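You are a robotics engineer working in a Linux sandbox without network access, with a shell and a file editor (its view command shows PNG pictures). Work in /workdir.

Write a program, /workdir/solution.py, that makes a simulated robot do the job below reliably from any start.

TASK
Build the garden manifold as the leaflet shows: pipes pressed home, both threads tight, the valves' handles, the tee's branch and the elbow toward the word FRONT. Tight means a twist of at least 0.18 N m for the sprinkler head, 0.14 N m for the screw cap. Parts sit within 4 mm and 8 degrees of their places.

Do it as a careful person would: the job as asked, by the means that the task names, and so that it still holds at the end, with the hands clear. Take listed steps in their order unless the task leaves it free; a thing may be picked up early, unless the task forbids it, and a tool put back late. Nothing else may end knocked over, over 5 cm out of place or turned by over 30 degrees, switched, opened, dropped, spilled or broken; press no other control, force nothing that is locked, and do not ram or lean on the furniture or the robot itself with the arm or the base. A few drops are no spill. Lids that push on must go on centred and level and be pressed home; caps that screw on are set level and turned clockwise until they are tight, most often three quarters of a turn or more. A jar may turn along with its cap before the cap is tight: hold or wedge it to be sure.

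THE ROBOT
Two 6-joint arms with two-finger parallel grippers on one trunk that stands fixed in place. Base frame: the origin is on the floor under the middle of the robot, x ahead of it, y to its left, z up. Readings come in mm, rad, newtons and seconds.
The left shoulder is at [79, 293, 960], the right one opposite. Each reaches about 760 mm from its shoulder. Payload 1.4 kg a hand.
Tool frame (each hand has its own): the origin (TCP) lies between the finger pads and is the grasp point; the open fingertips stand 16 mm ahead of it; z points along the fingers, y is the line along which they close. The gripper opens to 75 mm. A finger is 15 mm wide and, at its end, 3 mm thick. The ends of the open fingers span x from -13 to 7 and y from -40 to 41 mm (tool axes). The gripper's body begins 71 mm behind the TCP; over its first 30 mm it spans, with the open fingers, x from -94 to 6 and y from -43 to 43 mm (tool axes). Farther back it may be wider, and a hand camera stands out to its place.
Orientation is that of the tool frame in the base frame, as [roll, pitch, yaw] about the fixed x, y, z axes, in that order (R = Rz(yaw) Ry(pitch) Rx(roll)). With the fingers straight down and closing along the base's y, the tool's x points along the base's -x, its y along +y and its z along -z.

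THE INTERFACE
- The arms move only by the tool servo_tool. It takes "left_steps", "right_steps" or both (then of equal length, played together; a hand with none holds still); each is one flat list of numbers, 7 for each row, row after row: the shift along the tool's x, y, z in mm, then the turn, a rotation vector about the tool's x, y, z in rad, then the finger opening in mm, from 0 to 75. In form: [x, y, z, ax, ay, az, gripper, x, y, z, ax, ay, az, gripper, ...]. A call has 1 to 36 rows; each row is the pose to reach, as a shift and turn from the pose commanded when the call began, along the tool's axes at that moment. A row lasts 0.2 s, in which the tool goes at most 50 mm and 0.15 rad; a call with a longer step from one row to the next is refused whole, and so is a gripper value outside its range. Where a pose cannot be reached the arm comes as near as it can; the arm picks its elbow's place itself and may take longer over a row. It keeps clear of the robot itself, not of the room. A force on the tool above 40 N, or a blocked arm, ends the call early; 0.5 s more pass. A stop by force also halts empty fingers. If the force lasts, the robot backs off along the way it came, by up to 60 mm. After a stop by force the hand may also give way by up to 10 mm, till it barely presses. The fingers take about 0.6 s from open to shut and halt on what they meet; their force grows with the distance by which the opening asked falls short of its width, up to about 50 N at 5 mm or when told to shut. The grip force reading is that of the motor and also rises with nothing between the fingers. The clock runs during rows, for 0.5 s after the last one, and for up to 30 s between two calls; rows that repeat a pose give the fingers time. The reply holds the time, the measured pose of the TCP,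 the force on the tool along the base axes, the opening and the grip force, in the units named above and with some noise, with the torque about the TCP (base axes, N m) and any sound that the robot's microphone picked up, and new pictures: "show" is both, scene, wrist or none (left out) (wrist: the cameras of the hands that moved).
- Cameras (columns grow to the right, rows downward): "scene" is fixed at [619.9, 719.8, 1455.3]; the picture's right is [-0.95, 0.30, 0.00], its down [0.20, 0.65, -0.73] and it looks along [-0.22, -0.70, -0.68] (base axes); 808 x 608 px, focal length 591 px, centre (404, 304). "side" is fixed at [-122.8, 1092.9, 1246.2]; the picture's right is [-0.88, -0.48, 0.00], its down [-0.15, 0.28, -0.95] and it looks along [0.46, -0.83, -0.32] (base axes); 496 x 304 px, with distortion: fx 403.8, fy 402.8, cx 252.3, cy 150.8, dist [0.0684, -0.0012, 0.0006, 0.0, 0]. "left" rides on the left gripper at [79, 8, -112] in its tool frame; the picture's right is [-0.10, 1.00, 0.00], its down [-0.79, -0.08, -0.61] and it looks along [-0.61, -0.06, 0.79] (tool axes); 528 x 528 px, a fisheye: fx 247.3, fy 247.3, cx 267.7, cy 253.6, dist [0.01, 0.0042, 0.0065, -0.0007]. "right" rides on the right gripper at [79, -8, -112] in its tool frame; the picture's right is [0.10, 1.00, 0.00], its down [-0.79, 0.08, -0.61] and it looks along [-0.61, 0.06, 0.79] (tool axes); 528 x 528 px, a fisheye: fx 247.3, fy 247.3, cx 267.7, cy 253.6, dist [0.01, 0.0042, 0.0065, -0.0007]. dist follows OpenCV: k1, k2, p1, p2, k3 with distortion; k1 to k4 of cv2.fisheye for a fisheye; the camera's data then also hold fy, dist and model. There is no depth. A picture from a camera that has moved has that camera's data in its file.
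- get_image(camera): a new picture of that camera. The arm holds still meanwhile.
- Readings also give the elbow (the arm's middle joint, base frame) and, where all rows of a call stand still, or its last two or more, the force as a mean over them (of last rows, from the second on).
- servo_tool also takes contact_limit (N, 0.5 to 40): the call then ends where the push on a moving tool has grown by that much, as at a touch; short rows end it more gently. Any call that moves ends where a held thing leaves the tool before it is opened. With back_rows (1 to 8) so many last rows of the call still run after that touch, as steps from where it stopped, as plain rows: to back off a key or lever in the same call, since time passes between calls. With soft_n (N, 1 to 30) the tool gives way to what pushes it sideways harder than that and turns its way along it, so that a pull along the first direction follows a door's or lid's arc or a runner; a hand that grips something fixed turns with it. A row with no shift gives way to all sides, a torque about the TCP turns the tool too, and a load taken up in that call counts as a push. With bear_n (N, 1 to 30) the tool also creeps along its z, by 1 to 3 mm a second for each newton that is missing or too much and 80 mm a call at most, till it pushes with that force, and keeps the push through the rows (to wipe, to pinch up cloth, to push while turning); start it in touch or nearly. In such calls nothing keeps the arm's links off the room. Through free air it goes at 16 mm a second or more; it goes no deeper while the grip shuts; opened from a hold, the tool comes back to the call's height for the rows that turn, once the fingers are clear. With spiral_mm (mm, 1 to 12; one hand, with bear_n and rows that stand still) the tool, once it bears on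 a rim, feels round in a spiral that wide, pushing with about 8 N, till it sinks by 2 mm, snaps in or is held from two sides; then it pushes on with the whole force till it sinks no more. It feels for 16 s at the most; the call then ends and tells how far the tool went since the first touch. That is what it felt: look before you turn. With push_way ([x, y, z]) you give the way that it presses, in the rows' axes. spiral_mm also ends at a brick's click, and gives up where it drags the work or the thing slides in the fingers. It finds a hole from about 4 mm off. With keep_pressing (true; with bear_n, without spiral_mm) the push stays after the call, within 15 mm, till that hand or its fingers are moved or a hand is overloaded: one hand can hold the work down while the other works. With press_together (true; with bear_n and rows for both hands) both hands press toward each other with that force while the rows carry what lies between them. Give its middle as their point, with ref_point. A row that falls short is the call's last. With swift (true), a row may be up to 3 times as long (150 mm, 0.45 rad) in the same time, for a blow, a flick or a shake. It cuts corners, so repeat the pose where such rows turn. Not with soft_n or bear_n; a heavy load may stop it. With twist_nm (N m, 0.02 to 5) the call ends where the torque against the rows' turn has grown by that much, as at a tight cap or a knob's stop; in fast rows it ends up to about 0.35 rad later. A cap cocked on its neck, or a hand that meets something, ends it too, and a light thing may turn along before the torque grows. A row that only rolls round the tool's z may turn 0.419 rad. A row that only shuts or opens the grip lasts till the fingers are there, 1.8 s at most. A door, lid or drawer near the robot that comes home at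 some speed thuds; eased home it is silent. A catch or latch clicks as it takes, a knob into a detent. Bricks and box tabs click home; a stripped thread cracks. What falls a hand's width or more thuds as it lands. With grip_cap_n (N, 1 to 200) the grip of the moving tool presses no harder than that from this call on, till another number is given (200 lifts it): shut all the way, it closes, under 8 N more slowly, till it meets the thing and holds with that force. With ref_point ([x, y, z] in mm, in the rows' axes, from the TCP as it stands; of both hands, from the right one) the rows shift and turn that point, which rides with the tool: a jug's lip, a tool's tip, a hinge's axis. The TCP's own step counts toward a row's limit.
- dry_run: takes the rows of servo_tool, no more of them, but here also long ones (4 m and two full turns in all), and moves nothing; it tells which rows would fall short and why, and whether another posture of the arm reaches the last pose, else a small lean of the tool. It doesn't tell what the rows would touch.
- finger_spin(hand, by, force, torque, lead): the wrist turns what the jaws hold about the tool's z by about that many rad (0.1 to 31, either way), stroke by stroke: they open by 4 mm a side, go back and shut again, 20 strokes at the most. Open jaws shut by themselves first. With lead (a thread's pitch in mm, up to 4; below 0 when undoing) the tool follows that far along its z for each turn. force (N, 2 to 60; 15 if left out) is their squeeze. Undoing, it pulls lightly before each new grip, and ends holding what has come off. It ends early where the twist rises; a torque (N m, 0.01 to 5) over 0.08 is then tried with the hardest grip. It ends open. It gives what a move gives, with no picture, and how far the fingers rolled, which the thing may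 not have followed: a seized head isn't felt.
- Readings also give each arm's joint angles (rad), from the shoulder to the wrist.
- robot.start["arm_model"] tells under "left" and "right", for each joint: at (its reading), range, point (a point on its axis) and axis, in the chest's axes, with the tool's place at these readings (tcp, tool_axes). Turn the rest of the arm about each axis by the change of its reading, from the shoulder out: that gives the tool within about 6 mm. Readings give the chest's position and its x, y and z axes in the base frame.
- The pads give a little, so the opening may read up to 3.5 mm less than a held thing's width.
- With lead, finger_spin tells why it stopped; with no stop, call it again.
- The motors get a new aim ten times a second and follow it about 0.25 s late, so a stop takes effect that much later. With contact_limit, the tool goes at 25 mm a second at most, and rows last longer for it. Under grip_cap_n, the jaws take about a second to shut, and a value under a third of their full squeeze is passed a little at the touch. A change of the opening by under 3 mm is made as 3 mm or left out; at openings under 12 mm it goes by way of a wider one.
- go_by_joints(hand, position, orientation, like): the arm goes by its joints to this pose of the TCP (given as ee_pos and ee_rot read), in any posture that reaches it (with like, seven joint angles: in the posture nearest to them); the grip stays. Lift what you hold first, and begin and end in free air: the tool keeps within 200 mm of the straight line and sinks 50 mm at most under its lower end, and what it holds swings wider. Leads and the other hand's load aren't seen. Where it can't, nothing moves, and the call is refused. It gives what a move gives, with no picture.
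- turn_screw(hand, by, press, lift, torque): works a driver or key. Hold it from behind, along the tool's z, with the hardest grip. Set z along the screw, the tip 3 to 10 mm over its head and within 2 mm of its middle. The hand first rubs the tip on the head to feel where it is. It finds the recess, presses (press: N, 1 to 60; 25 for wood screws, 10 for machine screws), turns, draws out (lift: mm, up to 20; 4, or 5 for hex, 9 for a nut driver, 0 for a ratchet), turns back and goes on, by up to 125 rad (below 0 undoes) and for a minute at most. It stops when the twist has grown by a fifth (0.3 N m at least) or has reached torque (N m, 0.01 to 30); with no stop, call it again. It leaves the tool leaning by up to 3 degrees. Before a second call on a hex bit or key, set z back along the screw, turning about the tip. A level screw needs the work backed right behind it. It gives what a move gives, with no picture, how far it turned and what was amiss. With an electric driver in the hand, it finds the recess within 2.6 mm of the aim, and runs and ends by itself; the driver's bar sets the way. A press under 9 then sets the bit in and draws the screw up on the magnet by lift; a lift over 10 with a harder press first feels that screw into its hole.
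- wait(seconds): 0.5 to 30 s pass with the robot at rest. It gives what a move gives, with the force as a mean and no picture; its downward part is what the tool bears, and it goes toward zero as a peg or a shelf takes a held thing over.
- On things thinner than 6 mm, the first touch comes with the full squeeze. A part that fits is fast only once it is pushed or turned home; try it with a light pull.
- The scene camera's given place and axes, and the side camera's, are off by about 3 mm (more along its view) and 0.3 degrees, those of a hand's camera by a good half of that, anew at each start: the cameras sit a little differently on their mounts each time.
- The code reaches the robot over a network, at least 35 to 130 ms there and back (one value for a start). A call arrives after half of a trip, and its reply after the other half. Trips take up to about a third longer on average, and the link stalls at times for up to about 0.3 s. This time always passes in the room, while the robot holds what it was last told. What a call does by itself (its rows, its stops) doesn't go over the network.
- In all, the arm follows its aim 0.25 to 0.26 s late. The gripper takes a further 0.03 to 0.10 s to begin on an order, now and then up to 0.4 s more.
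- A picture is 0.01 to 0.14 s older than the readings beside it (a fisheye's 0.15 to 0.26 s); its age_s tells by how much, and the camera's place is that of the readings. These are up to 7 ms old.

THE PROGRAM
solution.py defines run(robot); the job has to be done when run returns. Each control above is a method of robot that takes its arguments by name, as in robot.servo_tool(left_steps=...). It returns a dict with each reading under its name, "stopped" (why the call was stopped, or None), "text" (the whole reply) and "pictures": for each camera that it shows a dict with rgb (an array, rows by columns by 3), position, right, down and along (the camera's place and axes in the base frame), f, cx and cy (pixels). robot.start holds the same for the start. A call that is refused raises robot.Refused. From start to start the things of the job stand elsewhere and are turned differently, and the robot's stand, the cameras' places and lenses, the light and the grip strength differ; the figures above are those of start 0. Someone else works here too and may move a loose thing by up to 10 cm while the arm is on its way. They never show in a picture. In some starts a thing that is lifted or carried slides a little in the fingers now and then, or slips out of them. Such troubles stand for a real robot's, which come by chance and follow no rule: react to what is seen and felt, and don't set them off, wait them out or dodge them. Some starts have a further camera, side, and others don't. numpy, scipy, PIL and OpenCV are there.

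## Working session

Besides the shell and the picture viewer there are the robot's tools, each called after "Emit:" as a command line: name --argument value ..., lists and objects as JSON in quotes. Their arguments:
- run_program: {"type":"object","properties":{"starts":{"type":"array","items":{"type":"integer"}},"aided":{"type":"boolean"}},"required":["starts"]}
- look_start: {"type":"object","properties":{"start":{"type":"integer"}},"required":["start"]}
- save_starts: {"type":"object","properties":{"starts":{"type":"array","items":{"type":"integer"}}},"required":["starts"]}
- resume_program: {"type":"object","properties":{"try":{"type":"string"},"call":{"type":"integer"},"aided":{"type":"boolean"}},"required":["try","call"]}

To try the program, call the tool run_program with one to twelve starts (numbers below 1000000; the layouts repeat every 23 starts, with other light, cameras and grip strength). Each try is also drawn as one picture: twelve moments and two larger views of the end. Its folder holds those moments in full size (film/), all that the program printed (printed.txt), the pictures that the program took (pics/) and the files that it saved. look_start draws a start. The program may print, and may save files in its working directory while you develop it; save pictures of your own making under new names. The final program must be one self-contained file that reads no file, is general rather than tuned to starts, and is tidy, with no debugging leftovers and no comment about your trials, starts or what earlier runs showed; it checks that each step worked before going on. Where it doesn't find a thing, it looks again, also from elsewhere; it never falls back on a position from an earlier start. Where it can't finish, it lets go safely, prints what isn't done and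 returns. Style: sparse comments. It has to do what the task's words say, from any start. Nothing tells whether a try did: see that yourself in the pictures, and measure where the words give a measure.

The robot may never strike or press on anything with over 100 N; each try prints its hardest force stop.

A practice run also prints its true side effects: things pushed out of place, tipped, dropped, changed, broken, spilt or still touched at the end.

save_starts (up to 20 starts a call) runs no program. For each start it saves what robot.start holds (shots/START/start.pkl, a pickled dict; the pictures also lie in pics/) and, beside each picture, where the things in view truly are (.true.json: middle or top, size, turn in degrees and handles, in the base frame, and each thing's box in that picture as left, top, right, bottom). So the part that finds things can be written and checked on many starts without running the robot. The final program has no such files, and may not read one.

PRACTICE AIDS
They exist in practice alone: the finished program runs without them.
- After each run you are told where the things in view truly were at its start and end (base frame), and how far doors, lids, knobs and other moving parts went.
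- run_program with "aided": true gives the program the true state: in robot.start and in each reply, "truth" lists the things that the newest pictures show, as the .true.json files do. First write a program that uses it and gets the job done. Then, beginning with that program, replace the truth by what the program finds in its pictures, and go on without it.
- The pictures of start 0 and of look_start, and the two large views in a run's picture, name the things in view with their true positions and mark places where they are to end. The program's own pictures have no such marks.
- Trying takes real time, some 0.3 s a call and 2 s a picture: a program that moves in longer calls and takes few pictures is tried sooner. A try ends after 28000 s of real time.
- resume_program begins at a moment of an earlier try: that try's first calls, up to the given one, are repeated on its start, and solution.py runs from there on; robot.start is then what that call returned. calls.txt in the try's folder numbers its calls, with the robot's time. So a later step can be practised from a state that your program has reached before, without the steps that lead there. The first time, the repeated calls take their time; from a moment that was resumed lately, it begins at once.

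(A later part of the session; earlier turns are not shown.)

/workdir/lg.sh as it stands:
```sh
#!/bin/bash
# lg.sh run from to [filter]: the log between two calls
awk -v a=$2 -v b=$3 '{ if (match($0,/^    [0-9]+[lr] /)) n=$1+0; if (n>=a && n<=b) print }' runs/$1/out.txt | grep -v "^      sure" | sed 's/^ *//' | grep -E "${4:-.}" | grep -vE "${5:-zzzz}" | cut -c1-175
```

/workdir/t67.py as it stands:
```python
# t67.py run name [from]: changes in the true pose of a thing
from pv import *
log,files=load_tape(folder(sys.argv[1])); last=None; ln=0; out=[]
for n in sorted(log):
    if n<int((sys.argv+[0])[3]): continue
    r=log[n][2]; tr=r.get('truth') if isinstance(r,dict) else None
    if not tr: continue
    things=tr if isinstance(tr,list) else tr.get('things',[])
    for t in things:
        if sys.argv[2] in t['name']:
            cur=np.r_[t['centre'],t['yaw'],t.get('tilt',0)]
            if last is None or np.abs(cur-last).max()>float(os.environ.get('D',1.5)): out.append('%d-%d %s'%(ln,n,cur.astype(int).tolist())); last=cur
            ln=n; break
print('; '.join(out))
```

Emit:
run_program --starts '[215,220,207,208,211,214,219,223,226,228,210,212]' --aided true

```text
start 215: the program ran to its end; ended at 3093 s after 1270 calls; force stops 0; side effects: spout elbow on the floor; picture: runs/037_start215/film.png
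truly, at the start (base frame, mm): manifold header middle [509.0, 115.0, 767.0], turned -95.0 degrees; threaded adaptor middle [378.0, -100.0, 743.0], turned -50.0 degrees; rubber washer middle [377.0, -205.0, 738.0], turned -90.0 degrees; blue-handled stop valve middle [552.0, -206.0, 768.0], turned -90.0 degrees; red-handled stop valve middle [552.0, -260.0, 768.0], turned -90.0 degrees; banded tee middle [548.0, -316.0, 768.0], turned -90.0 degrees; hose tail middle [469.0, -233.0, 756.0], turned -90.0 degrees; spout elbow middle [454.0, -288.0, 756.0], turned -90.0 degrees; stop end middle [365.0, -319.0, 744.0], turned 167.0 degrees; long pipe middle [544.0, 460.0, 786.0], turned -90.0 degrees; short pipe middle [481.0, 460.0, 769.0], turned -90.0 degrees; short pipe middle [448.0, 396.0, 769.0], turned -90.0 degrees; long pipe middle [511.0, 396.0, 786.0], turned -90.0 degrees; sprinkler head middle [377.0, -260.0, 751.0], turned -90.0 degrees; screw cap middle [404.0, -377.0, 736.0], turned -150.0 degrees; stub pipe middle [355.0, 459.0, 760.0], turned -90.0 degrees
truly, at the end (base frame, mm): manifold header middle [484.0, 100.0, 767.0], turned -86.0 degrees; threaded adaptor middle [473.0, 270.0, 885.0], turned 11.0 degrees; rubber washer middle [473.0, 270.0, 896.0], turned -55.0 degrees; blue-handled stop valve middle [469.0, 184.0, 866.0], turned -86.0 degrees; red-handled stop valve middle [475.0, 99.0, 866.0], turned -86.0 degrees; banded tee middle [476.0, 15.0, 901.0], turned -90.0 degrees; hose tail middle [479.0, 185.0, 947.0], turned -38.0 degrees; spout elbow middle [-1514.0, -1174.0, 14.0], turned -96.0 degrees; stop end middle [489.0, 15.0, 969.0], turned -122.0 degrees; long pipe middle [489.0, 15.0, 828.0], turned -142.0 degrees; short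 pipe middle [484.0, 100.0, 810.0], turned -137.0 degrees; short pipe middle [478.0, 185.0, 810.0], turned -107.0 degrees; long pipe middle [473.0, 270.0, 828.0], turned -85.0 degrees; sprinkler head middle [473.0, 270.0, 920.0], turned -29.0 degrees; screw cap middle [495.0, -70.0, 811.0], turned -69.0 degrees; stub pipe middle [478.0, 185.0, 912.0], turned -131.0 degrees
troubles [('elbow', 13)] skipped ['elbow'] open ['elbow']

start 220: the program ran to its end; ended at 2433 s after 1115 calls; force stops 0; side effects: none; picture: runs/037_start220/film.png
truly, at the start (base frame, mm): manifold header middle [530.0, 102.0, 767.0], turned -90.0 degrees; threaded adaptor middle [423.0, -98.0, 743.0], turned 105.0 degrees; rubber washer middle [377.0, -205.0, 738.0], turned -90.0 degrees; blue-handled stop valve middle [552.0, -206.0, 768.0], turned -90.0 degrees; red-handled stop valve middle [552.0, -260.0, 768.0], turned -90.0 degrees; banded tee middle [548.0, -316.0, 768.0], turned -90.0 degrees; hose tail middle [469.0, -233.0, 756.0], turned -90.0 degrees; spout elbow middle [454.0, -288.0, 756.0], turned -90.0 degrees; stop end middle [359.0, -307.0, 744.0], turned 17.0 degrees; long pipe middle [558.0, 473.0, 786.0], turned -84.0 degrees; short pipe middle [495.0, 466.0, 769.0], turned -84.0 degrees; short pipe middle [469.0, 399.0, 769.0], turned -84.0 degrees; long pipe middle [532.0, 406.0, 786.0], turned -84.0 degrees; sprinkler head middle [377.0, -260.0, 751.0], turned -90.0 degrees; screw cap middle [423.0, -380.0, 735.0], turned -80.0 degrees; stub pipe middle [370.0, 453.0, 760.0], turned -84.0 degrees
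truly, at the end (base frame, mm): manifold header middle [503.0, 96.0, 767.0], turned -84.0 degrees; threaded adaptor middle [484.0, 265.0, 885.0], turned 139.0 degrees; rubber washer middle [484.0, 264.0, 896.0], turned -44.0 degrees; blue-handled stop valve middle [485.0, 179.0, 866.0], turned -84.0 degrees; red-handled stop valve middle [494.0, 95.0, 866.0], turned -84.0 degrees; banded tee middle [499.0, 10.0, 901.0], turned -84.0 degrees; hose tail middle [494.0, 180.0, 947.0], turned -44.0 degrees; spout elbow middle [490.0, 94.0, 946.0], turned -83.0 degrees; stop end middle [513.0, 11.0, 969.0], turned 103.0 degrees; long pipe middle [513.0, 11.0, 828.0], turned -116.0 degrees; short pipe middle [503.0, 96.0, 810.0], turned -123.0 degrees; short pipe middle [494.0, 180.0, 810.0], turned -95.0 degrees; long pipe middle [484.0, 265.0, 828.0], turned -82.0 degrees; sprinkler head middle [484.0, 265.0, 920.0], turned -14.0 degrees; screw cap middle [522.0, -73.0, 811.0], turned -17.0 degrees; stub pipe middle [503.0, 96.0, 912.0], turned -136.0 degrees
troubles [('sprinkler head', 1), ('elbow', 1)] skipped None open []

start 207: the program ran to its end; ended at 2418 s after 1074 calls; force stops 0; side effects: none; picture: runs/037_start207/film.png
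truly, at the start (base frame, mm): manifold header middle [564.0, 48.0, 767.0], turned -90.0 degrees; threaded adaptor middle [486.0, -223.0, 752.0], turned -66.0 degrees; rubber washer middle [427.0, -256.0, 738.0], turned -90.0 degrees; blue-handled stop valve middle [602.0, -256.0, 768.0], turned -90.0 degrees; red-handled stop valve middle [602.0, -311.0, 768.0], turned -90.0 degrees; banded tee middle [611.0, -382.0, 768.0], turned 145.0 degrees; hose tail middle [519.0, -283.0, 756.0], turned -90.0 degrees; spout elbow middle [504.0, -338.0, 756.0], turned -90.0 degrees; stop end middle [465.0, -448.0, 733.0], turned 1.0 degrees; long pipe middle [594.0, 411.0, 786.0], turned -92.0 degrees; short pipe middle [531.0, 412.0, 769.0], turned -92.0 degrees; short pipe middle [480.0, 337.0, 740.0], turned 29.0 degrees; long pipe middle [559.0, 348.0, 786.0], turned -92.0 degrees; sprinkler head middle [427.0, -311.0, 751.0], turned -90.0 degrees; screw cap middle [521.0, -427.0, 736.0], turned 167.0 degrees; stub pipe middle [405.0, 416.0, 760.0], turned -92.0 degrees
truly, at the end (base frame, mm): manifold header middle [538.0, 43.0, 767.0], turned -83.0 degrees; threaded adaptor middle [518.0, 211.0, 885.0], turned -49.0 degrees; rubber washer middle [518.0, 211.0, 896.0], turned -19.0 degrees; blue-handled stop valve middle [519.0, 126.0, 866.0], turned -82.0 degrees; red-handled stop valve middle [530.0, 42.0, 866.0], turned -83.0 degrees; banded tee middle [535.0, -43.0, 901.0], turned -84.0 degrees; hose tail middle [528.0, 127.0, 947.0], turned 4.0 degrees; spout elbow middle [525.0, 41.0, 946.0], turned -84.0 degrees; stop end middle [549.0, -42.0, 969.0], turned 57.0 degrees; long pipe middle [548.0, -42.0, 828.0], turned -138.0 degrees; short pipe middle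 [528.0, 127.0, 810.0], turned -127.0 degrees; short pipe middle [538.0, 43.0, 810.0], turned -83.0 degrees; long pipe middle [518.0, 211.0, 828.0], turned -84.0 degrees; sprinkler head middle [518.0, 211.0, 920.0], turned 20.0 degrees; screw cap middle [559.0, -126.0, 811.0], turned -111.0 degrees; stub pipe middle [538.0, 43.0, 912.0], turned -129.0 degrees
troubles [] skipped None open []

start 208: the program ran to its end; ended at 2557 s after 1103 calls; force stops 0; side effects: none; picture: runs/037_start208/film.png
truly, at the start (base frame, mm): manifold header middle [497.0, 64.0, 767.0], turned -96.0 degrees; threaded adaptor middle [377.0, -206.0, 752.0], turned -116.0 degrees; rubber washer middle [377.0, -256.0, 738.0], turned -90.0 degrees; blue-handled stop valve middle [552.0, -256.0, 768.0], turned -90.0 degrees; red-handled stop valve middle [552.0, -311.0, 768.0], turned -90.0 degrees; banded tee middle [548.0, -366.0, 768.0], turned -90.0 degrees; hose tail middle [469.0, -283.0, 756.0], turned -90.0 degrees; spout elbow middle [454.0, -338.0, 756.0], turned -90.0 degrees; stop end middle [534.0, -418.0, 744.0], turned 80.0 degrees; long pipe middle [559.0, 412.0, 786.0], turned -90.0 degrees; short pipe middle [481.0, 397.0, 740.0], turned 45.0 degrees; short pipe middle [463.0, 348.0, 769.0], turned -90.0 degrees; long pipe middle [526.0, 348.0, 786.0], turned -90.0 degrees; sprinkler head middle [375.0, -335.0, 744.0], turned -155.0 degrees; screw cap middle [379.0, -390.0, 738.0], turned -27.0 degrees; stub pipe middle [370.0, 412.0, 760.0], turned -90.0 degrees
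truly, at the end (base frame, mm): manifold header middle [480.0, 48.0, 767.0], turned -92.0 degrees; threaded adaptor middle [485.0, 218.0, 885.0], turned -65.0 degrees; rubber washer middle [485.0, 218.0, 896.0], turned -17.0 degrees; blue-handled stop valve middle [474.0, 133.0, 866.0], turned -91.0 degrees; red-handled stop valve middle [471.0, 48.0, 866.0], turned -91.0 degrees; banded tee middle [464.0, -37.0, 901.0], turned -92.0 degrees; hose tail middle [483.0, 133.0, 947.0], turned -4.0 degrees; spout elbow middle [466.0, 48.0, 946.0], turned -90.0 degrees; stop end middle [478.0, -37.0, 969.0], turned 113.0 degrees; long pipe middle [477.0, -37.0, 828.0], turned -152.0 degrees; short pipe middle [480.0, 48.0, 810.0], turned -172.0 degrees; short pipe middle [483.0, 133.0, 810.0], turned -128.0 degrees; long pipe middle [485.0, 218.0, 828.0], turned -88.0 degrees; sprinkler head middle [485.0, 218.0, 920.0], turned 36.0 degrees; screw cap middle [475.0, -122.0, 811.0], turned 16.0 degrees; stub pipe middle [483.0, 133.0, 912.0], turned -121.0 degrees
troubles [('sprinkler head', 2)] skipped None open []

start 211: the program ran to its end; ended at 2400 s after 1108 calls; force stops 1, the hardest at 40 N; side effects: none; picture: runs/037_start211/film.png
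truly, at the start (base frame, mm): manifold header middle [533.0, 54.0, 767.0], turned -91.0 degrees; threaded adaptor middle [420.0, -157.0, 743.0], turned -44.0 degrees; rubber washer middle [427.0, -255.0, 738.0], turned -90.0 degrees; blue-handled stop valve middle [602.0, -256.0, 768.0], turned -90.0 degrees; red-handled stop valve middle [602.0, -310.0, 768.0], turned -90.0 degrees; banded tee middle [598.0, -366.0, 768.0], turned -90.0 degrees; hose tail middle [478.0, -236.0, 756.0], turned 126.0 degrees; spout elbow middle [504.0, -338.0, 756.0], turned -90.0 degrees; stop end middle [379.0, -443.0, 733.0], turned 150.0 degrees; long pipe middle [611.0, 418.0, 786.0], turned -90.0 degrees; short pipe middle [548.0, 419.0, 769.0], turned -90.0 degrees; short pipe middle [515.0, 355.0, 769.0], turned -90.0 degrees; long pipe middle [578.0, 354.0, 786.0], turned -90.0 degrees; sprinkler head middle [427.0, -310.0, 751.0], turned -90.0 degrees; screw cap middle [438.0, -380.0, 738.0], turned -179.0 degrees; stub pipe middle [422.0, 419.0, 760.0], turned -90.0 degrees
truly, at the end (base frame, mm): manifold header middle [505.0, 46.0, 767.0], turned -85.0 degrees; threaded adaptor middle [491.0, 215.0, 885.0], turned 15.0 degrees; rubber washer middle [491.0, 215.0, 896.0], turned -44.0 degrees; blue-handled stop valve middle [489.0, 129.0, 866.0], turned -84.0 degrees; red-handled stop valve middle [496.0, 45.0, 866.0], turned -83.0 degrees; banded tee middle [499.0, -41.0, 901.0], turned -84.0 degrees; hose tail middle [498.0, 130.0, 947.0], turned 161.0 degrees; spout elbow middle [491.0, 44.0, 946.0], turned -83.0 degrees; stop end middle [512.0, -40.0, 969.0], turned -9.0 degrees; long pipe middle [512.0, -39.0, 828.0], turned -130.0 degrees; short pipe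 middle [505.0, 46.0, 810.0], turned -125.0 degrees; short pipe middle [498.0, 130.0, 810.0], turned -107.0 degrees; long pipe middle [491.0, 215.0, 828.0], turned -85.0 degrees; sprinkler head middle [491.0, 215.0, 920.0], turned -58.0 degrees; screw cap middle [519.0, -124.0, 811.0], turned 171.0 degrees; stub pipe middle [498.0, 130.0, 912.0], turned -113.0 degrees
troubles [] skipped None open []

start 214: the program ran to its end; ended at 3209 s after 1312 calls; force stops 0; side effects: none; picture: runs/037_start214/film.png
truly, at the start (base frame, mm): manifold header middle [441.0, 121.0, 767.0], turned -90.0 degrees; threaded adaptor middle [314.0, -100.0, 743.0], turned -88.0 degrees; rubber washer middle [327.0, -206.0, 738.0], turned -90.0 degrees; blue-handled stop valve middle [502.0, -206.0, 768.0], turned -90.0 degrees; red-handled stop valve middle [502.0, -261.0, 768.0], turned -90.0 degrees; banded tee middle [498.0, -316.0, 768.0], turned -90.0 degrees; hose tail middle [419.0, -233.0, 756.0], turned -90.0 degrees; spout elbow middle [404.0, -288.0, 756.0], turned -90.0 degrees; stop end middle [495.0, -386.0, 733.0], turned -176.0 degrees; long pipe middle [521.0, 471.0, 786.0], turned -91.0 degrees; short pipe middle [458.0, 473.0, 769.0], turned -91.0 degrees; short pipe middle [423.0, 410.0, 769.0], turned -91.0 degrees; long pipe middle [486.0, 408.0, 786.0], turned -91.0 degrees; sprinkler head middle [327.0, -261.0, 751.0], turned -90.0 degrees; screw cap middle [328.0, -332.0, 738.0], turned -45.0 degrees; stub pipe middle [336.0, 440.0, 740.0], turned -53.0 degrees
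truly, at the end (base frame, mm): manifold header middle [427.0, 100.0, 767.0], turned -88.0 degrees; threaded adaptor middle [422.0, 270.0, 885.0], turned -40.0 degrees; rubber washer middle [421.0, 270.0, 896.0], turned -64.0 degrees; blue-handled stop valve middle [416.0, 184.0, 866.0], turned -88.0 degrees; red-handled stop valve middle [418.0, 100.0, 866.0], turned -88.0 degrees; banded tee middle [417.0, 15.0, 901.0], turned -90.0 degrees; hose tail middle [424.0, 185.0, 947.0], turned -7.0 degrees; spout elbow middle [414.0, 99.0, 946.0], turned -87.0 degrees; stop end middle [430.0, 15.0, 969.0], turned 26.0 degrees; long pipe middle [430.0, 15.0, 828.0], turned -146.0 degrees; short pipe middle [427.0, 100.0, 810.0], turned -116.0 degrees; short pipe middle [424.0, 185.0, 810.0], turned -97.0 degrees; long pipe middle [422.0, 270.0, 828.0], turned -77.0 degrees; sprinkler head middle [422.0, 270.0, 920.0], turned 71.0 degrees; screw cap middle [433.0, -70.0, 811.0], turned 2.0 degrees; stub pipe middle [430.0, 15.0, 947.0], turned 136.0 degrees
troubles [('elbow', 7)] skipped None open []

start 219: the program ran to its end; ended at 2145 s after 904 calls; force stops 0; side effects: none; picture: runs/037_start219/film.png
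truly, at the start (base frame, mm): manifold header middle [450.0, -44.0, 767.0], turned -97.0 degrees; threaded adaptor middle [419.0, -328.0, 752.0], turned -90.0 degrees; rubber washer middle [327.0, -356.0, 738.0], turned -90.0 degrees; blue-handled stop valve middle [502.0, -356.0, 768.0], turned -90.0 degrees; red-handled stop valve middle [502.0, -411.0, 768.0], turned -90.0 degrees; banded tee middle [498.0, -466.0, 768.0], turned -90.0 degrees; hose tail middle [419.0, -383.0, 756.0], turned -90.0 degrees; spout elbow middle [404.0, -438.0, 756.0], turned -90.0 degrees; stop end middle [486.0, -576.0, 734.0], turned 155.0 degrees; long pipe middle [523.0, 327.0, 786.0], turned -88.0 degrees; short pipe middle [472.0, 299.0, 740.0], turned -69.0 degrees; short pipe middle [429.0, 260.0, 769.0], turned -88.0 degrees; long pipe middle [491.0, 262.0, 786.0], turned -88.0 degrees; sprinkler head middle [327.0, -411.0, 751.0], turned -90.0 degrees; screw cap middle [327.0, -466.0, 738.0], turned -90.0 degrees; stub pipe middle [334.0, 322.0, 760.0], turned -88.0 degrees
truly, at the end (base frame, mm): manifold header middle [450.0, -44.0, 767.0], turned -97.0 degrees; threaded adaptor middle [469.0, 124.0, 885.0], turned 6.0 degrees; rubber washer middle [469.0, 124.0, 896.0], turned -6.0 degrees; blue-handled stop valve middle [451.0, 41.0, 866.0], turned -97.0 degrees; red-handled stop valve middle [441.0, -44.0, 866.0], turned -96.0 degrees; banded tee middle [427.0, -127.0, 901.0], turned -97.0 degrees; hose tail middle [460.0, 40.0, 947.0], turned -9.0 degrees; spout elbow middle [437.0, -43.0, 946.0], turned -96.0 degrees; stop end middle [440.0, -129.0, 969.0], turned -148.0 degrees; long pipe middle [440.0, -129.0, 828.0], turned -161.0 degrees; short pipe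 middle [450.0, -44.0, 810.0], turned -153.0 degrees; short pipe middle [460.0, 40.0, 810.0], turned -111.0 degrees; long pipe middle [469.0, 124.0, 828.0], turned -95.0 degrees; sprinkler head middle [469.0, 124.0, 920.0], turned -93.0 degrees; screw cap middle [430.0, -213.0, 811.0], turned 9.0 degrees; stub pipe middle [450.0, -45.0, 912.0], turned -109.0 degrees
troubles [] skipped None open []

start 223: the program ran to its end; ended at 3345 s after 1254 calls; force stops 0; side effects: none; picture: runs/037_start223/film.png
truly, at the start (base frame, mm): manifold header middle [570.0, 10.0, 767.0], turned -90.0 degrees; threaded adaptor middle [460.0, -191.0, 743.0], turned 162.0 degrees; rubber washer middle [427.0, -306.0, 738.0], turned -90.0 degrees; blue-handled stop valve middle [602.0, -306.0, 768.0], turned -90.0 degrees; red-handled stop valve middle [602.0, -361.0, 768.0], turned -90.0 degrees; banded tee middle [598.0, -416.0, 768.0], turned -90.0 degrees; hose tail middle [519.0, -333.0, 756.0], turned -90.0 degrees; spout elbow middle [493.0, -421.0, 742.0], turned 113.0 degrees; stop end middle [567.0, -461.0, 744.0], turned 81.0 degrees; long pipe middle [590.0, 375.0, 786.0], turned -87.0 degrees; short pipe middle [512.0, 389.0, 740.0], turned -36.0 degrees; short pipe middle [498.0, 306.0, 769.0], turned -87.0 degrees; long pipe middle [561.0, 309.0, 786.0], turned -87.0 degrees; sprinkler head middle [427.0, -361.0, 751.0], turned -90.0 degrees; screw cap middle [417.0, -465.0, 738.0], turned 69.0 degrees; stub pipe middle [402.0, 365.0, 760.0], turned -87.0 degrees
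truly, at the end (base frame, mm): manifold header middle [554.0, -2.0, 767.0], turned -85.0 degrees; threaded adaptor middle [540.0, 167.0, 885.0], turned -171.0 degrees; rubber washer middle [540.0, 167.0, 896.0], turned -50.0 degrees; blue-handled stop valve middle [538.0, 82.0, 866.0], turned -84.0 degrees; red-handled stop valve middle [545.0, -3.0, 866.0], turned -81.0 degrees; banded tee middle [548.0, -88.0, 901.0], turned -82.0 degrees; hose tail middle [547.0, 83.0, 947.0], turned 4.0 degrees; spout elbow middle [636.0, 72.0, 734.0], turned 176.0 degrees; stop end middle [562.0, -86.0, 969.0], turned 117.0 degrees; long pipe middle [562.0, -87.0, 828.0], turned 173.0 degrees; short pipe middle [554.0, -2.0, 810.0], turned -172.0 degrees; short pipe middle [547.0, 83.0, 810.0], turned -100.0 degrees; long pipe middle [540.0, 167.0, 828.0], turned -83.0 degrees; sprinkler head middle [540.0, 167.0, 920.0], turned -36.0 degrees; screw cap middle [569.0, -171.0, 811.0], turned 135.0 degrees; stub pipe middle [562.0, -87.0, 947.0], turned -172.0 degrees
troubles [('short pipe', 1), ('elbow', 12)] skipped ['elbow'] open ['elbow']

start 226: the program ran to its end; ended at 2235 s after 915 calls; force stops 0; side effects: none; picture: runs/037_start226/film.png
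truly, at the start (base frame, mm): manifold header middle [451.0, -87.0, 767.0], turned -84.0 degrees; threaded adaptor middle [419.0, -378.0, 752.0], turned -90.0 degrees; rubber washer middle [327.0, -406.0, 738.0], turned -90.0 degrees; blue-handled stop valve middle [502.0, -406.0, 768.0], turned -90.0 degrees; red-handled stop valve middle [502.0, -461.0, 768.0], turned -90.0 degrees; banded tee middle [498.0, -516.0, 768.0], turned -90.0 degrees; hose tail middle [419.0, -433.0, 756.0], turned -90.0 degrees; spout elbow middle [404.0, -488.0, 756.0], turned -90.0 degrees; stop end middle [360.0, -590.0, 733.0], turned -2.0 degrees; long pipe middle [509.0, 262.0, 786.0], turned -90.0 degrees; short pipe middle [446.0, 262.0, 769.0], turned -90.0 degrees; short pipe middle [413.0, 198.0, 769.0], turned -90.0 degrees; long pipe middle [476.0, 198.0, 786.0], turned -90.0 degrees; sprinkler head middle [327.0, -461.0, 751.0], turned -90.0 degrees; screw cap middle [501.0, -581.0, 735.0], turned -138.0 degrees; stub pipe middle [320.0, 262.0, 760.0], turned -90.0 degrees
truly, at the end (base frame, mm): manifold header middle [450.0, -88.0, 767.0], turned -85.0 degrees; threaded adaptor middle [435.0, 81.0, 885.0], turned 23.0 degrees; rubber washer middle [435.0, 81.0, 896.0], turned -2.0 degrees; blue-handled stop valve middle [433.0, -4.0, 866.0], turned -86.0 degrees; red-handled stop valve middle [441.0, -89.0, 866.0], turned -86.0 degrees; banded tee middle [444.0, -173.0, 901.0], turned -90.0 degrees; hose tail middle [442.0, -3.0, 947.0], turned -9.0 degrees; spout elbow middle [436.0, -89.0, 946.0], turned -86.0 degrees; stop end middle [457.0, -173.0, 969.0], turned 45.0 degrees; long pipe middle [458.0, -173.0, 828.0], turned -159.0 degrees; short pipe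 middle [450.0, -88.0, 810.0], turned -135.0 degrees; short pipe middle [443.0, -4.0, 810.0], turned -107.0 degrees; long pipe middle [435.0, 81.0, 828.0], turned -87.0 degrees; sprinkler head middle [435.0, 81.0, 920.0], turned 12.0 degrees; screw cap middle [465.0, -258.0, 811.0], turned -67.0 degrees; stub pipe middle [450.0, -88.0, 912.0], turned -70.0 degrees
troubles [('sprinkler head', 1)] skipped None open []

start 228: the program ran to its end; ended at 2717 s after 843 calls; force stops 0; side effects: none; picture: runs/037_start228/film.png
truly, at the start (base frame, mm): manifold header middle [449.0, -43.0, 767.0], turned -84.0 degrees; threaded adaptor middle [396.0, -320.0, 752.0], turned 89.0 degrees; rubber washer middle [327.0, -356.0, 738.0], turned -90.0 degrees; blue-handled stop valve middle [502.0, -356.0, 768.0], turned -90.0 degrees; red-handled stop valve middle [502.0, -411.0, 768.0], turned -90.0 degrees; banded tee middle [498.0, -466.0, 768.0], turned -90.0 degrees; hose tail middle [419.0, -383.0, 756.0], turned -90.0 degrees; spout elbow middle [404.0, -438.0, 756.0], turned -90.0 degrees; stop end middle [394.0, -551.0, 733.0], turned -179.0 degrees; long pipe middle [509.0, 329.0, 786.0], turned -84.0 degrees; short pipe middle [446.0, 323.0, 769.0], turned -84.0 degrees; short pipe middle [403.0, 269.0, 740.0], turned -64.0 degrees; long pipe middle [482.0, 262.0, 786.0], turned -84.0 degrees; sprinkler head middle [327.0, -411.0, 751.0], turned -90.0 degrees; screw cap middle [300.0, -462.0, 738.0], turned 95.0 degrees; stub pipe middle [320.0, 311.0, 760.0], turned -84.0 degrees
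truly, at the end (base frame, mm): manifold header middle [449.0, -43.0, 767.0], turned -84.0 degrees; threaded adaptor middle [432.0, 126.0, 885.0], turned 141.0 degrees; rubber washer middle [435.0, 126.0, 905.0], turned 27.0 degrees; blue-handled stop valve middle [431.0, 41.0, 866.0], turned -86.0 degrees; red-handled stop valve middle [440.0, -44.0, 866.0], turned -85.0 degrees; banded tee middle [444.0, -130.0, 901.0], turned -82.0 degrees; hose tail middle [440.0, 42.0, 947.0], turned -4.0 degrees; spout elbow middle [435.0, -44.0, 946.0], turned -85.0 degrees; stop end middle [457.0, -128.0, 969.0], turned -8.0 degrees; long pipe middle [458.0, -128.0, 828.0], turned -148.0 degrees; short pipe middle [440.0, 41.0, 810.0], turned -115.0 degrees; short pipe middle [449.0, -43.0, 810.0], turned -171.0 degrees; long pipe middle [432.0, 126.0, 828.0], turned -100.0 degrees; sprinkler head middle [327.0, -411.0, 751.0], turned -90.0 degrees; screw cap middle [466.0, -212.0, 811.0], turned 176.0 degrees; stub pipe middle [449.0, -43.0, 912.0], turned -93.0 degrees
troubles [('washer', 13)] skipped ['washer'] open ['washer', 'sprinkler head']

start 210: the program ran to its end; ended at 3332 s after 1163 calls; force stops 0; side effects: none; picture: runs/037_start210/film.png
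truly, at the start (base frame, mm): manifold header middle [516.0, 11.0, 767.0], turned -93.0 degrees; threaded adaptor middle [362.0, -138.0, 738.0], turned -157.0 degrees; rubber washer middle [377.0, -306.0, 738.0], turned -90.0 degrees; blue-handled stop valve middle [552.0, -306.0, 768.0], turned -90.0 degrees; red-handled stop valve middle [552.0, -361.0, 768.0], turned -90.0 degrees; banded tee middle [548.0, -416.0, 768.0], turned -90.0 degrees; hose tail middle [422.0, -343.0, 756.0], turned 11.0 degrees; spout elbow middle [489.0, -381.0, 755.0], turned -58.0 degrees; stop end middle [442.0, -467.0, 744.0], turned 8.0 degrees; long pipe middle [567.0, 379.0, 786.0], turned -84.0 degrees; short pipe middle [494.0, 357.0, 740.0], turned 63.0 degrees; short pipe middle [478.0, 305.0, 769.0], turned -84.0 degrees; long pipe middle [541.0, 312.0, 786.0], turned -84.0 degrees; sprinkler head middle [377.0, -361.0, 751.0], turned -90.0 degrees; screw cap middle [342.0, -413.0, 738.0], turned 78.0 degrees; stub pipe middle [379.0, 360.0, 760.0], turned -84.0 degrees
truly, at the end (base frame, mm): manifold header middle [516.0, 11.0, 767.0], turned -93.0 degrees; threaded adaptor middle [524.0, 181.0, 885.0], turned 154.0 degrees; rubber washer middle [524.0, 181.0, 896.0], turned -51.0 degrees; blue-handled stop valve middle [511.0, 97.0, 866.0], turned -93.0 degrees; red-handled stop valve middle [507.0, 12.0, 866.0], turned -97.0 degrees; banded tee middle [498.0, -73.0, 900.0], turned -93.0 degrees; hose tail middle [520.0, 96.0, 947.0], turned 66.0 degrees; spout elbow middle [502.0, 12.0, 946.0], turned -93.0 degrees; stop end middle [441.0, -466.0, 744.0], turned 7.0 degrees; long pipe middle [512.0, -74.0, 828.0], turned -119.0 degrees; short pipe middle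 [516.0, 11.0, 810.0], turned 113.0 degrees; short pipe middle [520.0, 96.0, 810.0], turned -111.0 degrees; long pipe middle [524.0, 181.0, 828.0], turned -89.0 degrees; sprinkler head middle [524.0, 181.0, 920.0], turned -32.0 degrees; screw cap middle [508.0, -158.0, 811.0], turned 149.0 degrees; stub pipe middle [516.0, 11.0, 912.0], turned -138.0 degrees
troubles [('stub pipe', 1), ('stub pipe', 13)] skipped ['stub pipe'] open ['stub pipe', 'stop end']

start 212: the program ran to its end; ended at 3217 s after 1217 calls; force stops 0; side effects: none; picture: runs/037_start212/film.png
truly, at the start (base frame, mm): manifold header middle [410.0, -53.0, 767.0], turned 110.0 degrees; threaded adaptor middle [419.0, -328.0, 752.0], turned -90.0 degrees; rubber washer middle [327.0, -356.0, 738.0], turned -90.0 degrees; blue-handled stop valve middle [521.0, -343.0, 768.0], turned -67.0 degrees; red-handled stop valve middle [502.0, -411.0, 768.0], turned -90.0 degrees; banded tee middle [498.0, -466.0, 768.0], turned -90.0 degrees; hose tail middle [419.0, -383.0, 756.0], turned -90.0 degrees; spout elbow middle [404.0, -438.0, 756.0], turned -90.0 degrees; stop end middle [360.0, -513.0, 744.0], turned -134.0 degrees; long pipe middle [529.0, 327.0, 786.0], turned -81.0 degrees; short pipe middle [466.0, 316.0, 769.0], turned -81.0 degrees; short pipe middle [458.0, 224.0, 740.0], turned 80.0 degrees; long pipe middle [507.0, 258.0, 786.0], turned -81.0 degrees; sprinkler head middle [327.0, -411.0, 751.0], turned -90.0 degrees; screw cap middle [437.0, -526.0, 737.0], turned -29.0 degrees; stub pipe middle [342.0, 296.0, 760.0], turned -81.0 degrees
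truly, at the end (base frame, mm): manifold header middle [407.0, -51.0, 767.0], turned 109.0 degrees; threaded adaptor middle [463.0, -212.0, 885.0], turned -141.0 degrees; rubber washer middle [464.0, -212.0, 896.0], turned -126.0 degrees; blue-handled stop valve middle [444.0, -129.0, 866.0], turned 109.0 degrees; red-handled stop valve middle [416.0, -49.0, 866.0], turned 107.0 degrees; banded tee middle [392.0, 33.0, 901.0], turned 109.0 degrees; hose tail middle [435.0, -132.0, 947.0], turned -126.0 degrees; spout elbow middle [421.0, -47.0, 946.0], turned 108.0 degrees; stop end middle [379.0, 29.0, 969.0], turned -52.0 degrees; long pipe middle [379.0, 29.0, 828.0], turned -121.0 degrees; short pipe middle [435.0, -132.0, 810.0], turned -120.0 degrees; short pipe middle [407.0, -51.0, 810.0], turned -143.0 degrees; long pipe middle [463.0, -212.0, 828.0], turned -124.0 degrees; sprinkler head middle [463.0, -212.0, 920.0], turned -62.0 degrees; screw cap middle [352.0, 109.0, 811.0], turned 121.0 degrees; stub pipe middle [379.0, 29.0, 947.0], turned -116.0 degrees
troubles [('stop end', 8)] skipped None open []
```

```bash
cd /workdir; for s in 215 220 207 208 211 214 219 223 226 228 210 212; do echo "--- $s"; grep -E "TROUBLE|SKIPPED|^END|Traceback" runs/037_start$s/out.txt | cut -c1-110; done
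```

```text
--- 215
!!TROUBLE enter 1100 the right arm was stopped on its way
!!TROUBLE seek 1131 the elbow was not found
!!TROUBLE seek 1159 the elbow was not found
!!TROUBLE seek 1195 the elbow was not found
!!TROUBLE seek 1231 the elbow was not found
!!SKIPPED elbow 2 the elbow was not found
END calls 1270 clock 3093.4 cpu 641 rss 290
--- 220
!!TROUBLE reach_for 1021 the elbow is not where it was
END calls 1115 clock 2433.3 cpu 447 rss 367
--- 207
END calls 1074 clock 2418.4 cpu 467 rss 357
--- 208
!!TROUBLE enter 497 the left hand has met something
!!TROUBLE enter 517 the left hand has met something
END calls 1103 clock 2557.2 cpu 484 rss 392
--- 211
END calls 1108 clock 2400.4 cpu 386 rss 414
--- 214
!!TROUBLE enter 1113 the elbow does not go into its place
!!TROUBLE reach_for 1133 the left arm has fallen short
!!TROUBLE reach_for 1135 the right arm has fallen short
!!TROUBLE reach_for 1137 the left arm has fallen short
!!TROUBLE reach_for 1139 the left arm has fallen short
!!TROUBLE reach_for 1141 the right arm has fallen short
END calls 1312 clock 3209.0 cpu 716 rss 287
--- 219
END calls 904 clock 2144.9 cpu 450 rss 294
--- 223
!!TROUBLE set_down 312 the left arm was stopped on its way
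!!TROUBLE enter 1068 the elbow does not go into its place
!!TROUBLE reach_for 1113 the elbow is not where it was
!!TROUBLE find_header 1117 the header was not found
!!TROUBLE find_header 1134 the header was not found
!!TROUBLE seek 1171 the elbow was not found
!!TROUBLE seek 1214 the elbow was not found
!!SKIPPED elbow 2 the elbow was not found
END calls 1254 clock 3345.4 cpu 755 rss 347
--- 226
!!TROUBLE reach_for 453 the right arm has fallen short
END calls 915 clock 2234.9 cpu 480 rss 423
--- 228
!!TROUBLE leave 444 the washer is not seen in its place
!!TROUBLE seek 490 the washer was not found
!!TROUBLE seek 543 the washer was not found
!!TROUBLE seek 592 the washer was not found
!!TROUBLE seek 642 the washer was not found
!!SKIPPED washer 0 the washer was not found
END calls 843 clock 2716.8 cpu 658 rss 304
--- 210
!!TROUBLE enter 848 the left arm was stopped on its way
!!TROUBLE seek 960 the stub pipe was not found
!!TROUBLE seek 1036 the stub pipe was not found
!!TROUBLE seek 1088 the stub pipe was not found
!!SKIPPED stub pipe 3 the stub pipe was not found
END calls 1163 clock 3331.7 cpu 826 rss 291
--- 212
!!TROUBLE grab 1040 the fingers missed the stop end
!!TROUBLE grab 1059 the fingers missed the stop end
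!!TROUBLE grab 1080 the fingers missed the stop end
!!TROUBLE grab 1115 the fingers missed the stop end
!!TROUBLE reach_for 1132 the stop end is not where it was
END calls 1217 clock 3216.7 cpu 769 rss 295
```

```bash
cd /workdir && ./lg.sh 037_start215 1085 1106; python t67.py 037_start215 elbow 1080 | cut -c1-600; echo; ./lg.sh 037_start210 836 856; grep -n "SKIPPED\|== stub" runs/037_start210/out.txt; echo; ./lg.sh 037_start223 300 316
```

```text
1085l review_guided<sink g25.9 F(0 0 0) Tz-0.01 miss(-0.5 0.2 -22.4) lean1.0 hand(-9.2 -0.0 0.5) s37 T(-3.0 -0.1 0.1) t1 y-38.0 |60 T(1.2 -0.4 0.8) t0 y-86.0
1086r second_look<review_guided g75.1 F(-0 -0 -0) Tz-0.03 miss(-0.4 0.2 -22.4) lean1.0 hand(-9.2 -0.0 0.5) s71 T(-3.1 -0.0 0.1) t1 y-38.0 |0 T(1.0 -0.4 0.8) t0 y-86.0
>leave #1086 t=2174 
1087l touch<relax g25.9 F(0 0 -0) Tz0.01 miss(-0.5 0.8 -22.4) lean1.1
1088l let_go<leave g41.9 F(-0 1 -0) Tz0.00 miss(-0.4 0.1 -22.3) lean1.0
1089l _go2<let_go g41.9 F(1 -0 0) Tz-0.02 miss(-0.5 0.1 -23.3) lean1.2 s69 T(-2.1 -0.4 0.1) t0 y-38.0 |62 T(1.0 -0.8 0.8) t0 y-86.0
1090r second_look<leave g75.1 F(-0 -0 -1) Tz-0.01 miss(-0.3 0.1 -23.3) lean1.3 s69 T(-2.3 -0.1 0.1) t0 y-38.0 |0 T(1.1 -0.6 0.8) t0 y-86.0
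fitted hose tail True sure 52 miss (-0.4 0.1 -23.4) askew 0.0  T(-2.1 -0.1 0.2) t0 y-38.0 |  T(1.1 -0.6 0.8) t0 y-86.0
>install #1090 t=2179 == elbow
>grab #1090 t=2179 elbow R at(465 -286 729) axis(-0.0 -0.0 1.0) tilt47 reach399 grip(-0 -5 29) cost0.4 play16
>reach_for #1090 t=2179 
1091l travel<park g41.9 F(-2 -1 -1) Tz0.03
1092r travel<reach_for g43.0 F(-0 0 1) Tz0.03 s54 T(1.2 -0.3 0.5) t5 y-90.0
1093r _go2<reach_for g43.0 F(-0 -0 2) Tz0.03 s48 T(1.3 -0.4 0.6) t5 y-90.0
1094r _go2<close_in g43.0 F(-1 0 0) Tz-0.02 s41 T(1.3 -0.4 0.7) t5 y-90.0
1095r pinch<grasp g25.9 F(-2 -1 0) Tz0.00
1096r pinch<grasp g25.9 F(-1 0 1) Tz0.00
1097r _go2<take g25.9 F(1 1 -1) Tz-0.01
1098r watch<take g25.9 F(-1 -1 -1) Tz-0.02 hand(8.8 -0.2 -3.7) s43 T(-0.3 -0.7 0.0) t4 y-88.0
>enter #1098 t=2199 
1100r travel<enter g0.0 F(-0 -0 0) Tz0.03 hand(8.8 0.0 -3.8) s5 T(-1862.6 -1397.0 -913.5) t162 y-28.0 HEARD thud, thud, thud, thud
1100r travel<enter g0.0 F(-0 -0 0) Tz0.03 hand(8.8 0.0 -3.8) s5 T(-1862.6 -1397.0 -913.5) t162 y-28.0 HEARD thud, thud, thud, thud STOP stopped in row 14 (right hand): the hel
(raised: the right arm was stopped on its way)
!!TROUBLE enter 1100 the right arm was stopped on its way
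>recover #1100 t=2205 
1101r recover<install g44.6 F(-0 0 0) Tz-0.03
1102r travel<park g44.6 F(0 0 0) Tz-0.03
>seek #1102 t=2210 
>search 1102 ['elbow'] [[232.0, -147.0], [502.0, 123.0]]
1103r travel<try_view g74.5 F(0 -1 0) Tz0.00
1104r travel<try_view g74.5 F(1 0 -0) Tz0.03
1105r travel<park g74.5 F(1 -0 -1) Tz-0.01
1106l travel<try_view g74.9 F(0 0 0) Tz0.01
0-1080 [453, -287, 756, -90, 5]; 1094-1095 [454, -288, 756, -88, 5]; 1096-1097 [454, -288, 785, -88, 4]; 1098-1099 [-127, -337, 49, -82, 98]; 1099-1100 [-1496, -1409, 52, -28, 162]; 1100-1101 [-1514, -1174, 14, -96, 90]

836l second_look<leave g25.8 F(-1 -0 1) Tz-0.03 miss(-0.3 0.0 -11.0) lean0.3 s55 T(-1.3 2.3 1.3) t1 y-32.0 |35 T(1.7 1.2 1.1) t0 y-93.0
fitted sprinkler head True sure 43 miss (-0.1 0.0 -10.9) askew 0.0  T(-1.6 2.2 1.2) t1 y-32.0 |  T(1.7 1.2 1.1) t0 y-93.0
837l let_go<screw_tight g42.8 F(0 1 -0) Tz0.00 miss(-0.1 0.0 -10.9) lean0.7
838l _go2<let_go g42.8 F(-1 -1 1) Tz0.00 miss(-0.2 0.1 -11.0) lean0.7 s56 T(-1.4 1.3 1.3) t0 y-32.0 |55 T(1.9 1.3 1.0) t0 y-93.0
>install #838 t=1850 == stub pipe
>grab #838 t=1850 stub pipe L at(413 299 729) axis(0.0 0.0 1.0) tilt21 reach354 grip(0 0 50) cost0.1 play16
>reach_for #838 t=1850 
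839r travel<park g46.9 F(2 -1 2) Tz0.02
840l travel<reach_for g37.8 F(-0 -0 0) Tz0.01 s62 T(-34.8 61.2 -0.4) t0 y-84.0
841l _go2<reach_for g37.8 F(0 -0 1) Tz0.03 s61 T(-34.7 61.3 -0.3) t0 y-84.0
842l _go2<close_in g37.8 F(0 0 2) Tz0.00 s63 T(-34.7 61.3 -0.2) t0 y-84.0
843l pinch<grasp g21.1 F(-0 -0 2) Tz0.00
844l pinch<grasp g21.1 F(-1 -2 3) Tz0.06
845l _go2<take g21.1 F(-0 -0 -2) Tz-0.02
846l watch<take g21.1 F(-0 -0 -1) Tz0.03 hand(6.0 0.1 17.7) s53 T(-33.8 61.6 -28.0) t0 y-84.0
>enter #846 t=1875 
848l travel<enter g0.0 F(0 0 -0) Tz0.04 hand(6.0 0.1 17.7) s1 T(-62.0 147.5 -104.1) t0 y-84.0
848l travel<enter g0.0 F(0 0 -0) Tz0.04 hand(6.0 0.1 17.7) s1 T(-62.0 147.5 -104.1) t0 y-84.0 STOP stopped in row 5 (left hand): the held thing left the tool; the commanded po
(raised: the left arm was stopped on its way)
!!TROUBLE enter 848 the left arm was stopped on its way
>recover #848 t=1879 
849l recover<install g45.4 F(1 1 -0) Tz0.00
850l travel<park g45.4 F(-0 -0 -1) Tz0.02
>find_header #850 t=1884 
851l travel<try_view g75.0 F(1 1 1) Tz0.00
>inspect #851 t=1889 
852l travel<try_view g75.0 F(1 -0 -1) Tz0.03
853l travel<try_view g75.0 F(-2 1 1) Tz-0.01
fitted blue valve True sure 44 miss (-0.2 0.0 -23.1) askew 0.4  T(-1.3 1.9 1.2) t0 y-92.0 |  T(1.5 1.2 0.7) t0 y-93.0
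>grab #853 t=1903 stub pipe L at(439 366 729) axis(0.0 -0.0 1.0) tilt21 reach386 grip(0 0 50) cost0.1 play16
>reach_for #853 t=1903 
854l travel<reach_for g38.0 F(-1 -1 0) Tz0.05 s60 T(-61.4 -5.2 -0.2) t0 y-84.0
855l _go2<reach_for g38.0 F(1 1 0) Tz-0.02 s61 T(-61.3 -5.3 -0.2) t0 y-84.0
856l _go2<close_in g38.0 F(-2 -0 0) Tz0.02 s59 T(-61.2 -5.3 -0.2) t0 y-84.0
1024:>install #838 t=1850 == stub pipe
1090:>install #883 t=1970 == stub pipe
1129:>install #911 t=2034 == stub pipe
1422:!!SKIPPED stub pipe 3 the stub pipe was not found

300l touch<relax g21.0 F(-0 1 1) Tz0.06 miss(-0.8 -0.3 -24.0) lean1.0
301l let_go<leave g37.0 F(-0 -0 0) Tz0.00 miss(-0.2 -0.1 -22.3) lean0.6
302l _go2<let_go g37.0 F(2 -1 0) Tz-0.01 miss(-0.2 0.1 -22.4) lean0.6 s59 T(1.2 1.7 0.5) t0 y-100.0 |58 T(1.4 1.8 1.3) t0 y-85.0
303r second_look<leave g75.0 F(-0 -0 0) Tz-0.02 miss(-0.2 0.1 -22.5) lean0.7 s64 T(0.9 1.8 0.6) t0 y-100.0 |72 T(1.2 1.9 1.3) t0 y-85.0
fitted short pipe True sure 45 miss (-0.2 -0.1 -21.9) askew 0.0  T(1.0 2.0 0.0) t0 y-100.0 |  T(1.2 1.9 1.3) t0 y-85.0
>install #303 t=775 == short pipe
>grab #303 t=775 short pipe L at(486 357 740) axis(0.6 0.8 -0.0) tilt20 reach467 grip(-7 0 52) cost0.4 play16
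>reach_for #303 t=775 
304r travel<park g75.0 F(1 -0 0) Tz0.01
305l travel<reach_for g37.0 F(-0 -1 1) Tz-0.01 s55 T(1.1 0.5 0.4) t90 y-36.0
306l _go2<reach_for g37.0 F(-1 0 -0) Tz0.02 s54 T(1.1 0.5 0.4) t90 y-36.0
307l _go2<close_in g37.0 F(-1 0 1) Tz-0.02 s53 T(1.1 0.5 0.4) t90 y-36.0
308l pinch<grasp g21.0 F(-1 1 1) Tz0.02
309l pinch<grasp g21.0 F(-1 -0 0) Tz0.00
310l _go2<take g21.0 F(-0 -0 -2) Tz-0.02
311l watch<take g21.0 F(0 1 -1) Tz-0.03 hand(14.8 0.0 5.5) s52 T(-0.2 -0.4 0.6) t90 y-37.0
>set_down #311 t=824 short pipe L at(410 105 731) axis(0.5 -0.9 0.0) tilt14 reach447 grip(-9 0 53) cost0.3 play16
312l travel<set_down g0.0 F(-1 -1 -1) Tz0.01 STOP stopped in row 6 (left hand): the held thing left the tool; the commanded pose is now the measured one
(raised: the left arm was stopped on its way)
!!TROUBLE set_down 312 the left arm was stopped on its way
>recover #312 t=845 
313l recover<install g45.4 F(-1 -1 1) Tz-0.02
314l travel<park g45.4 F(1 0 0) Tz0.00
>seek #314 t=850 
>search 314 ['short pipe'] [[359.0, 240.0], [629.0, 510.0]]
315l travel<try_view g75.0 F(-2 1 0) Tz-0.01
316l travel<try_view g75.0 F(-2 -1 -0) Tz0.02
```

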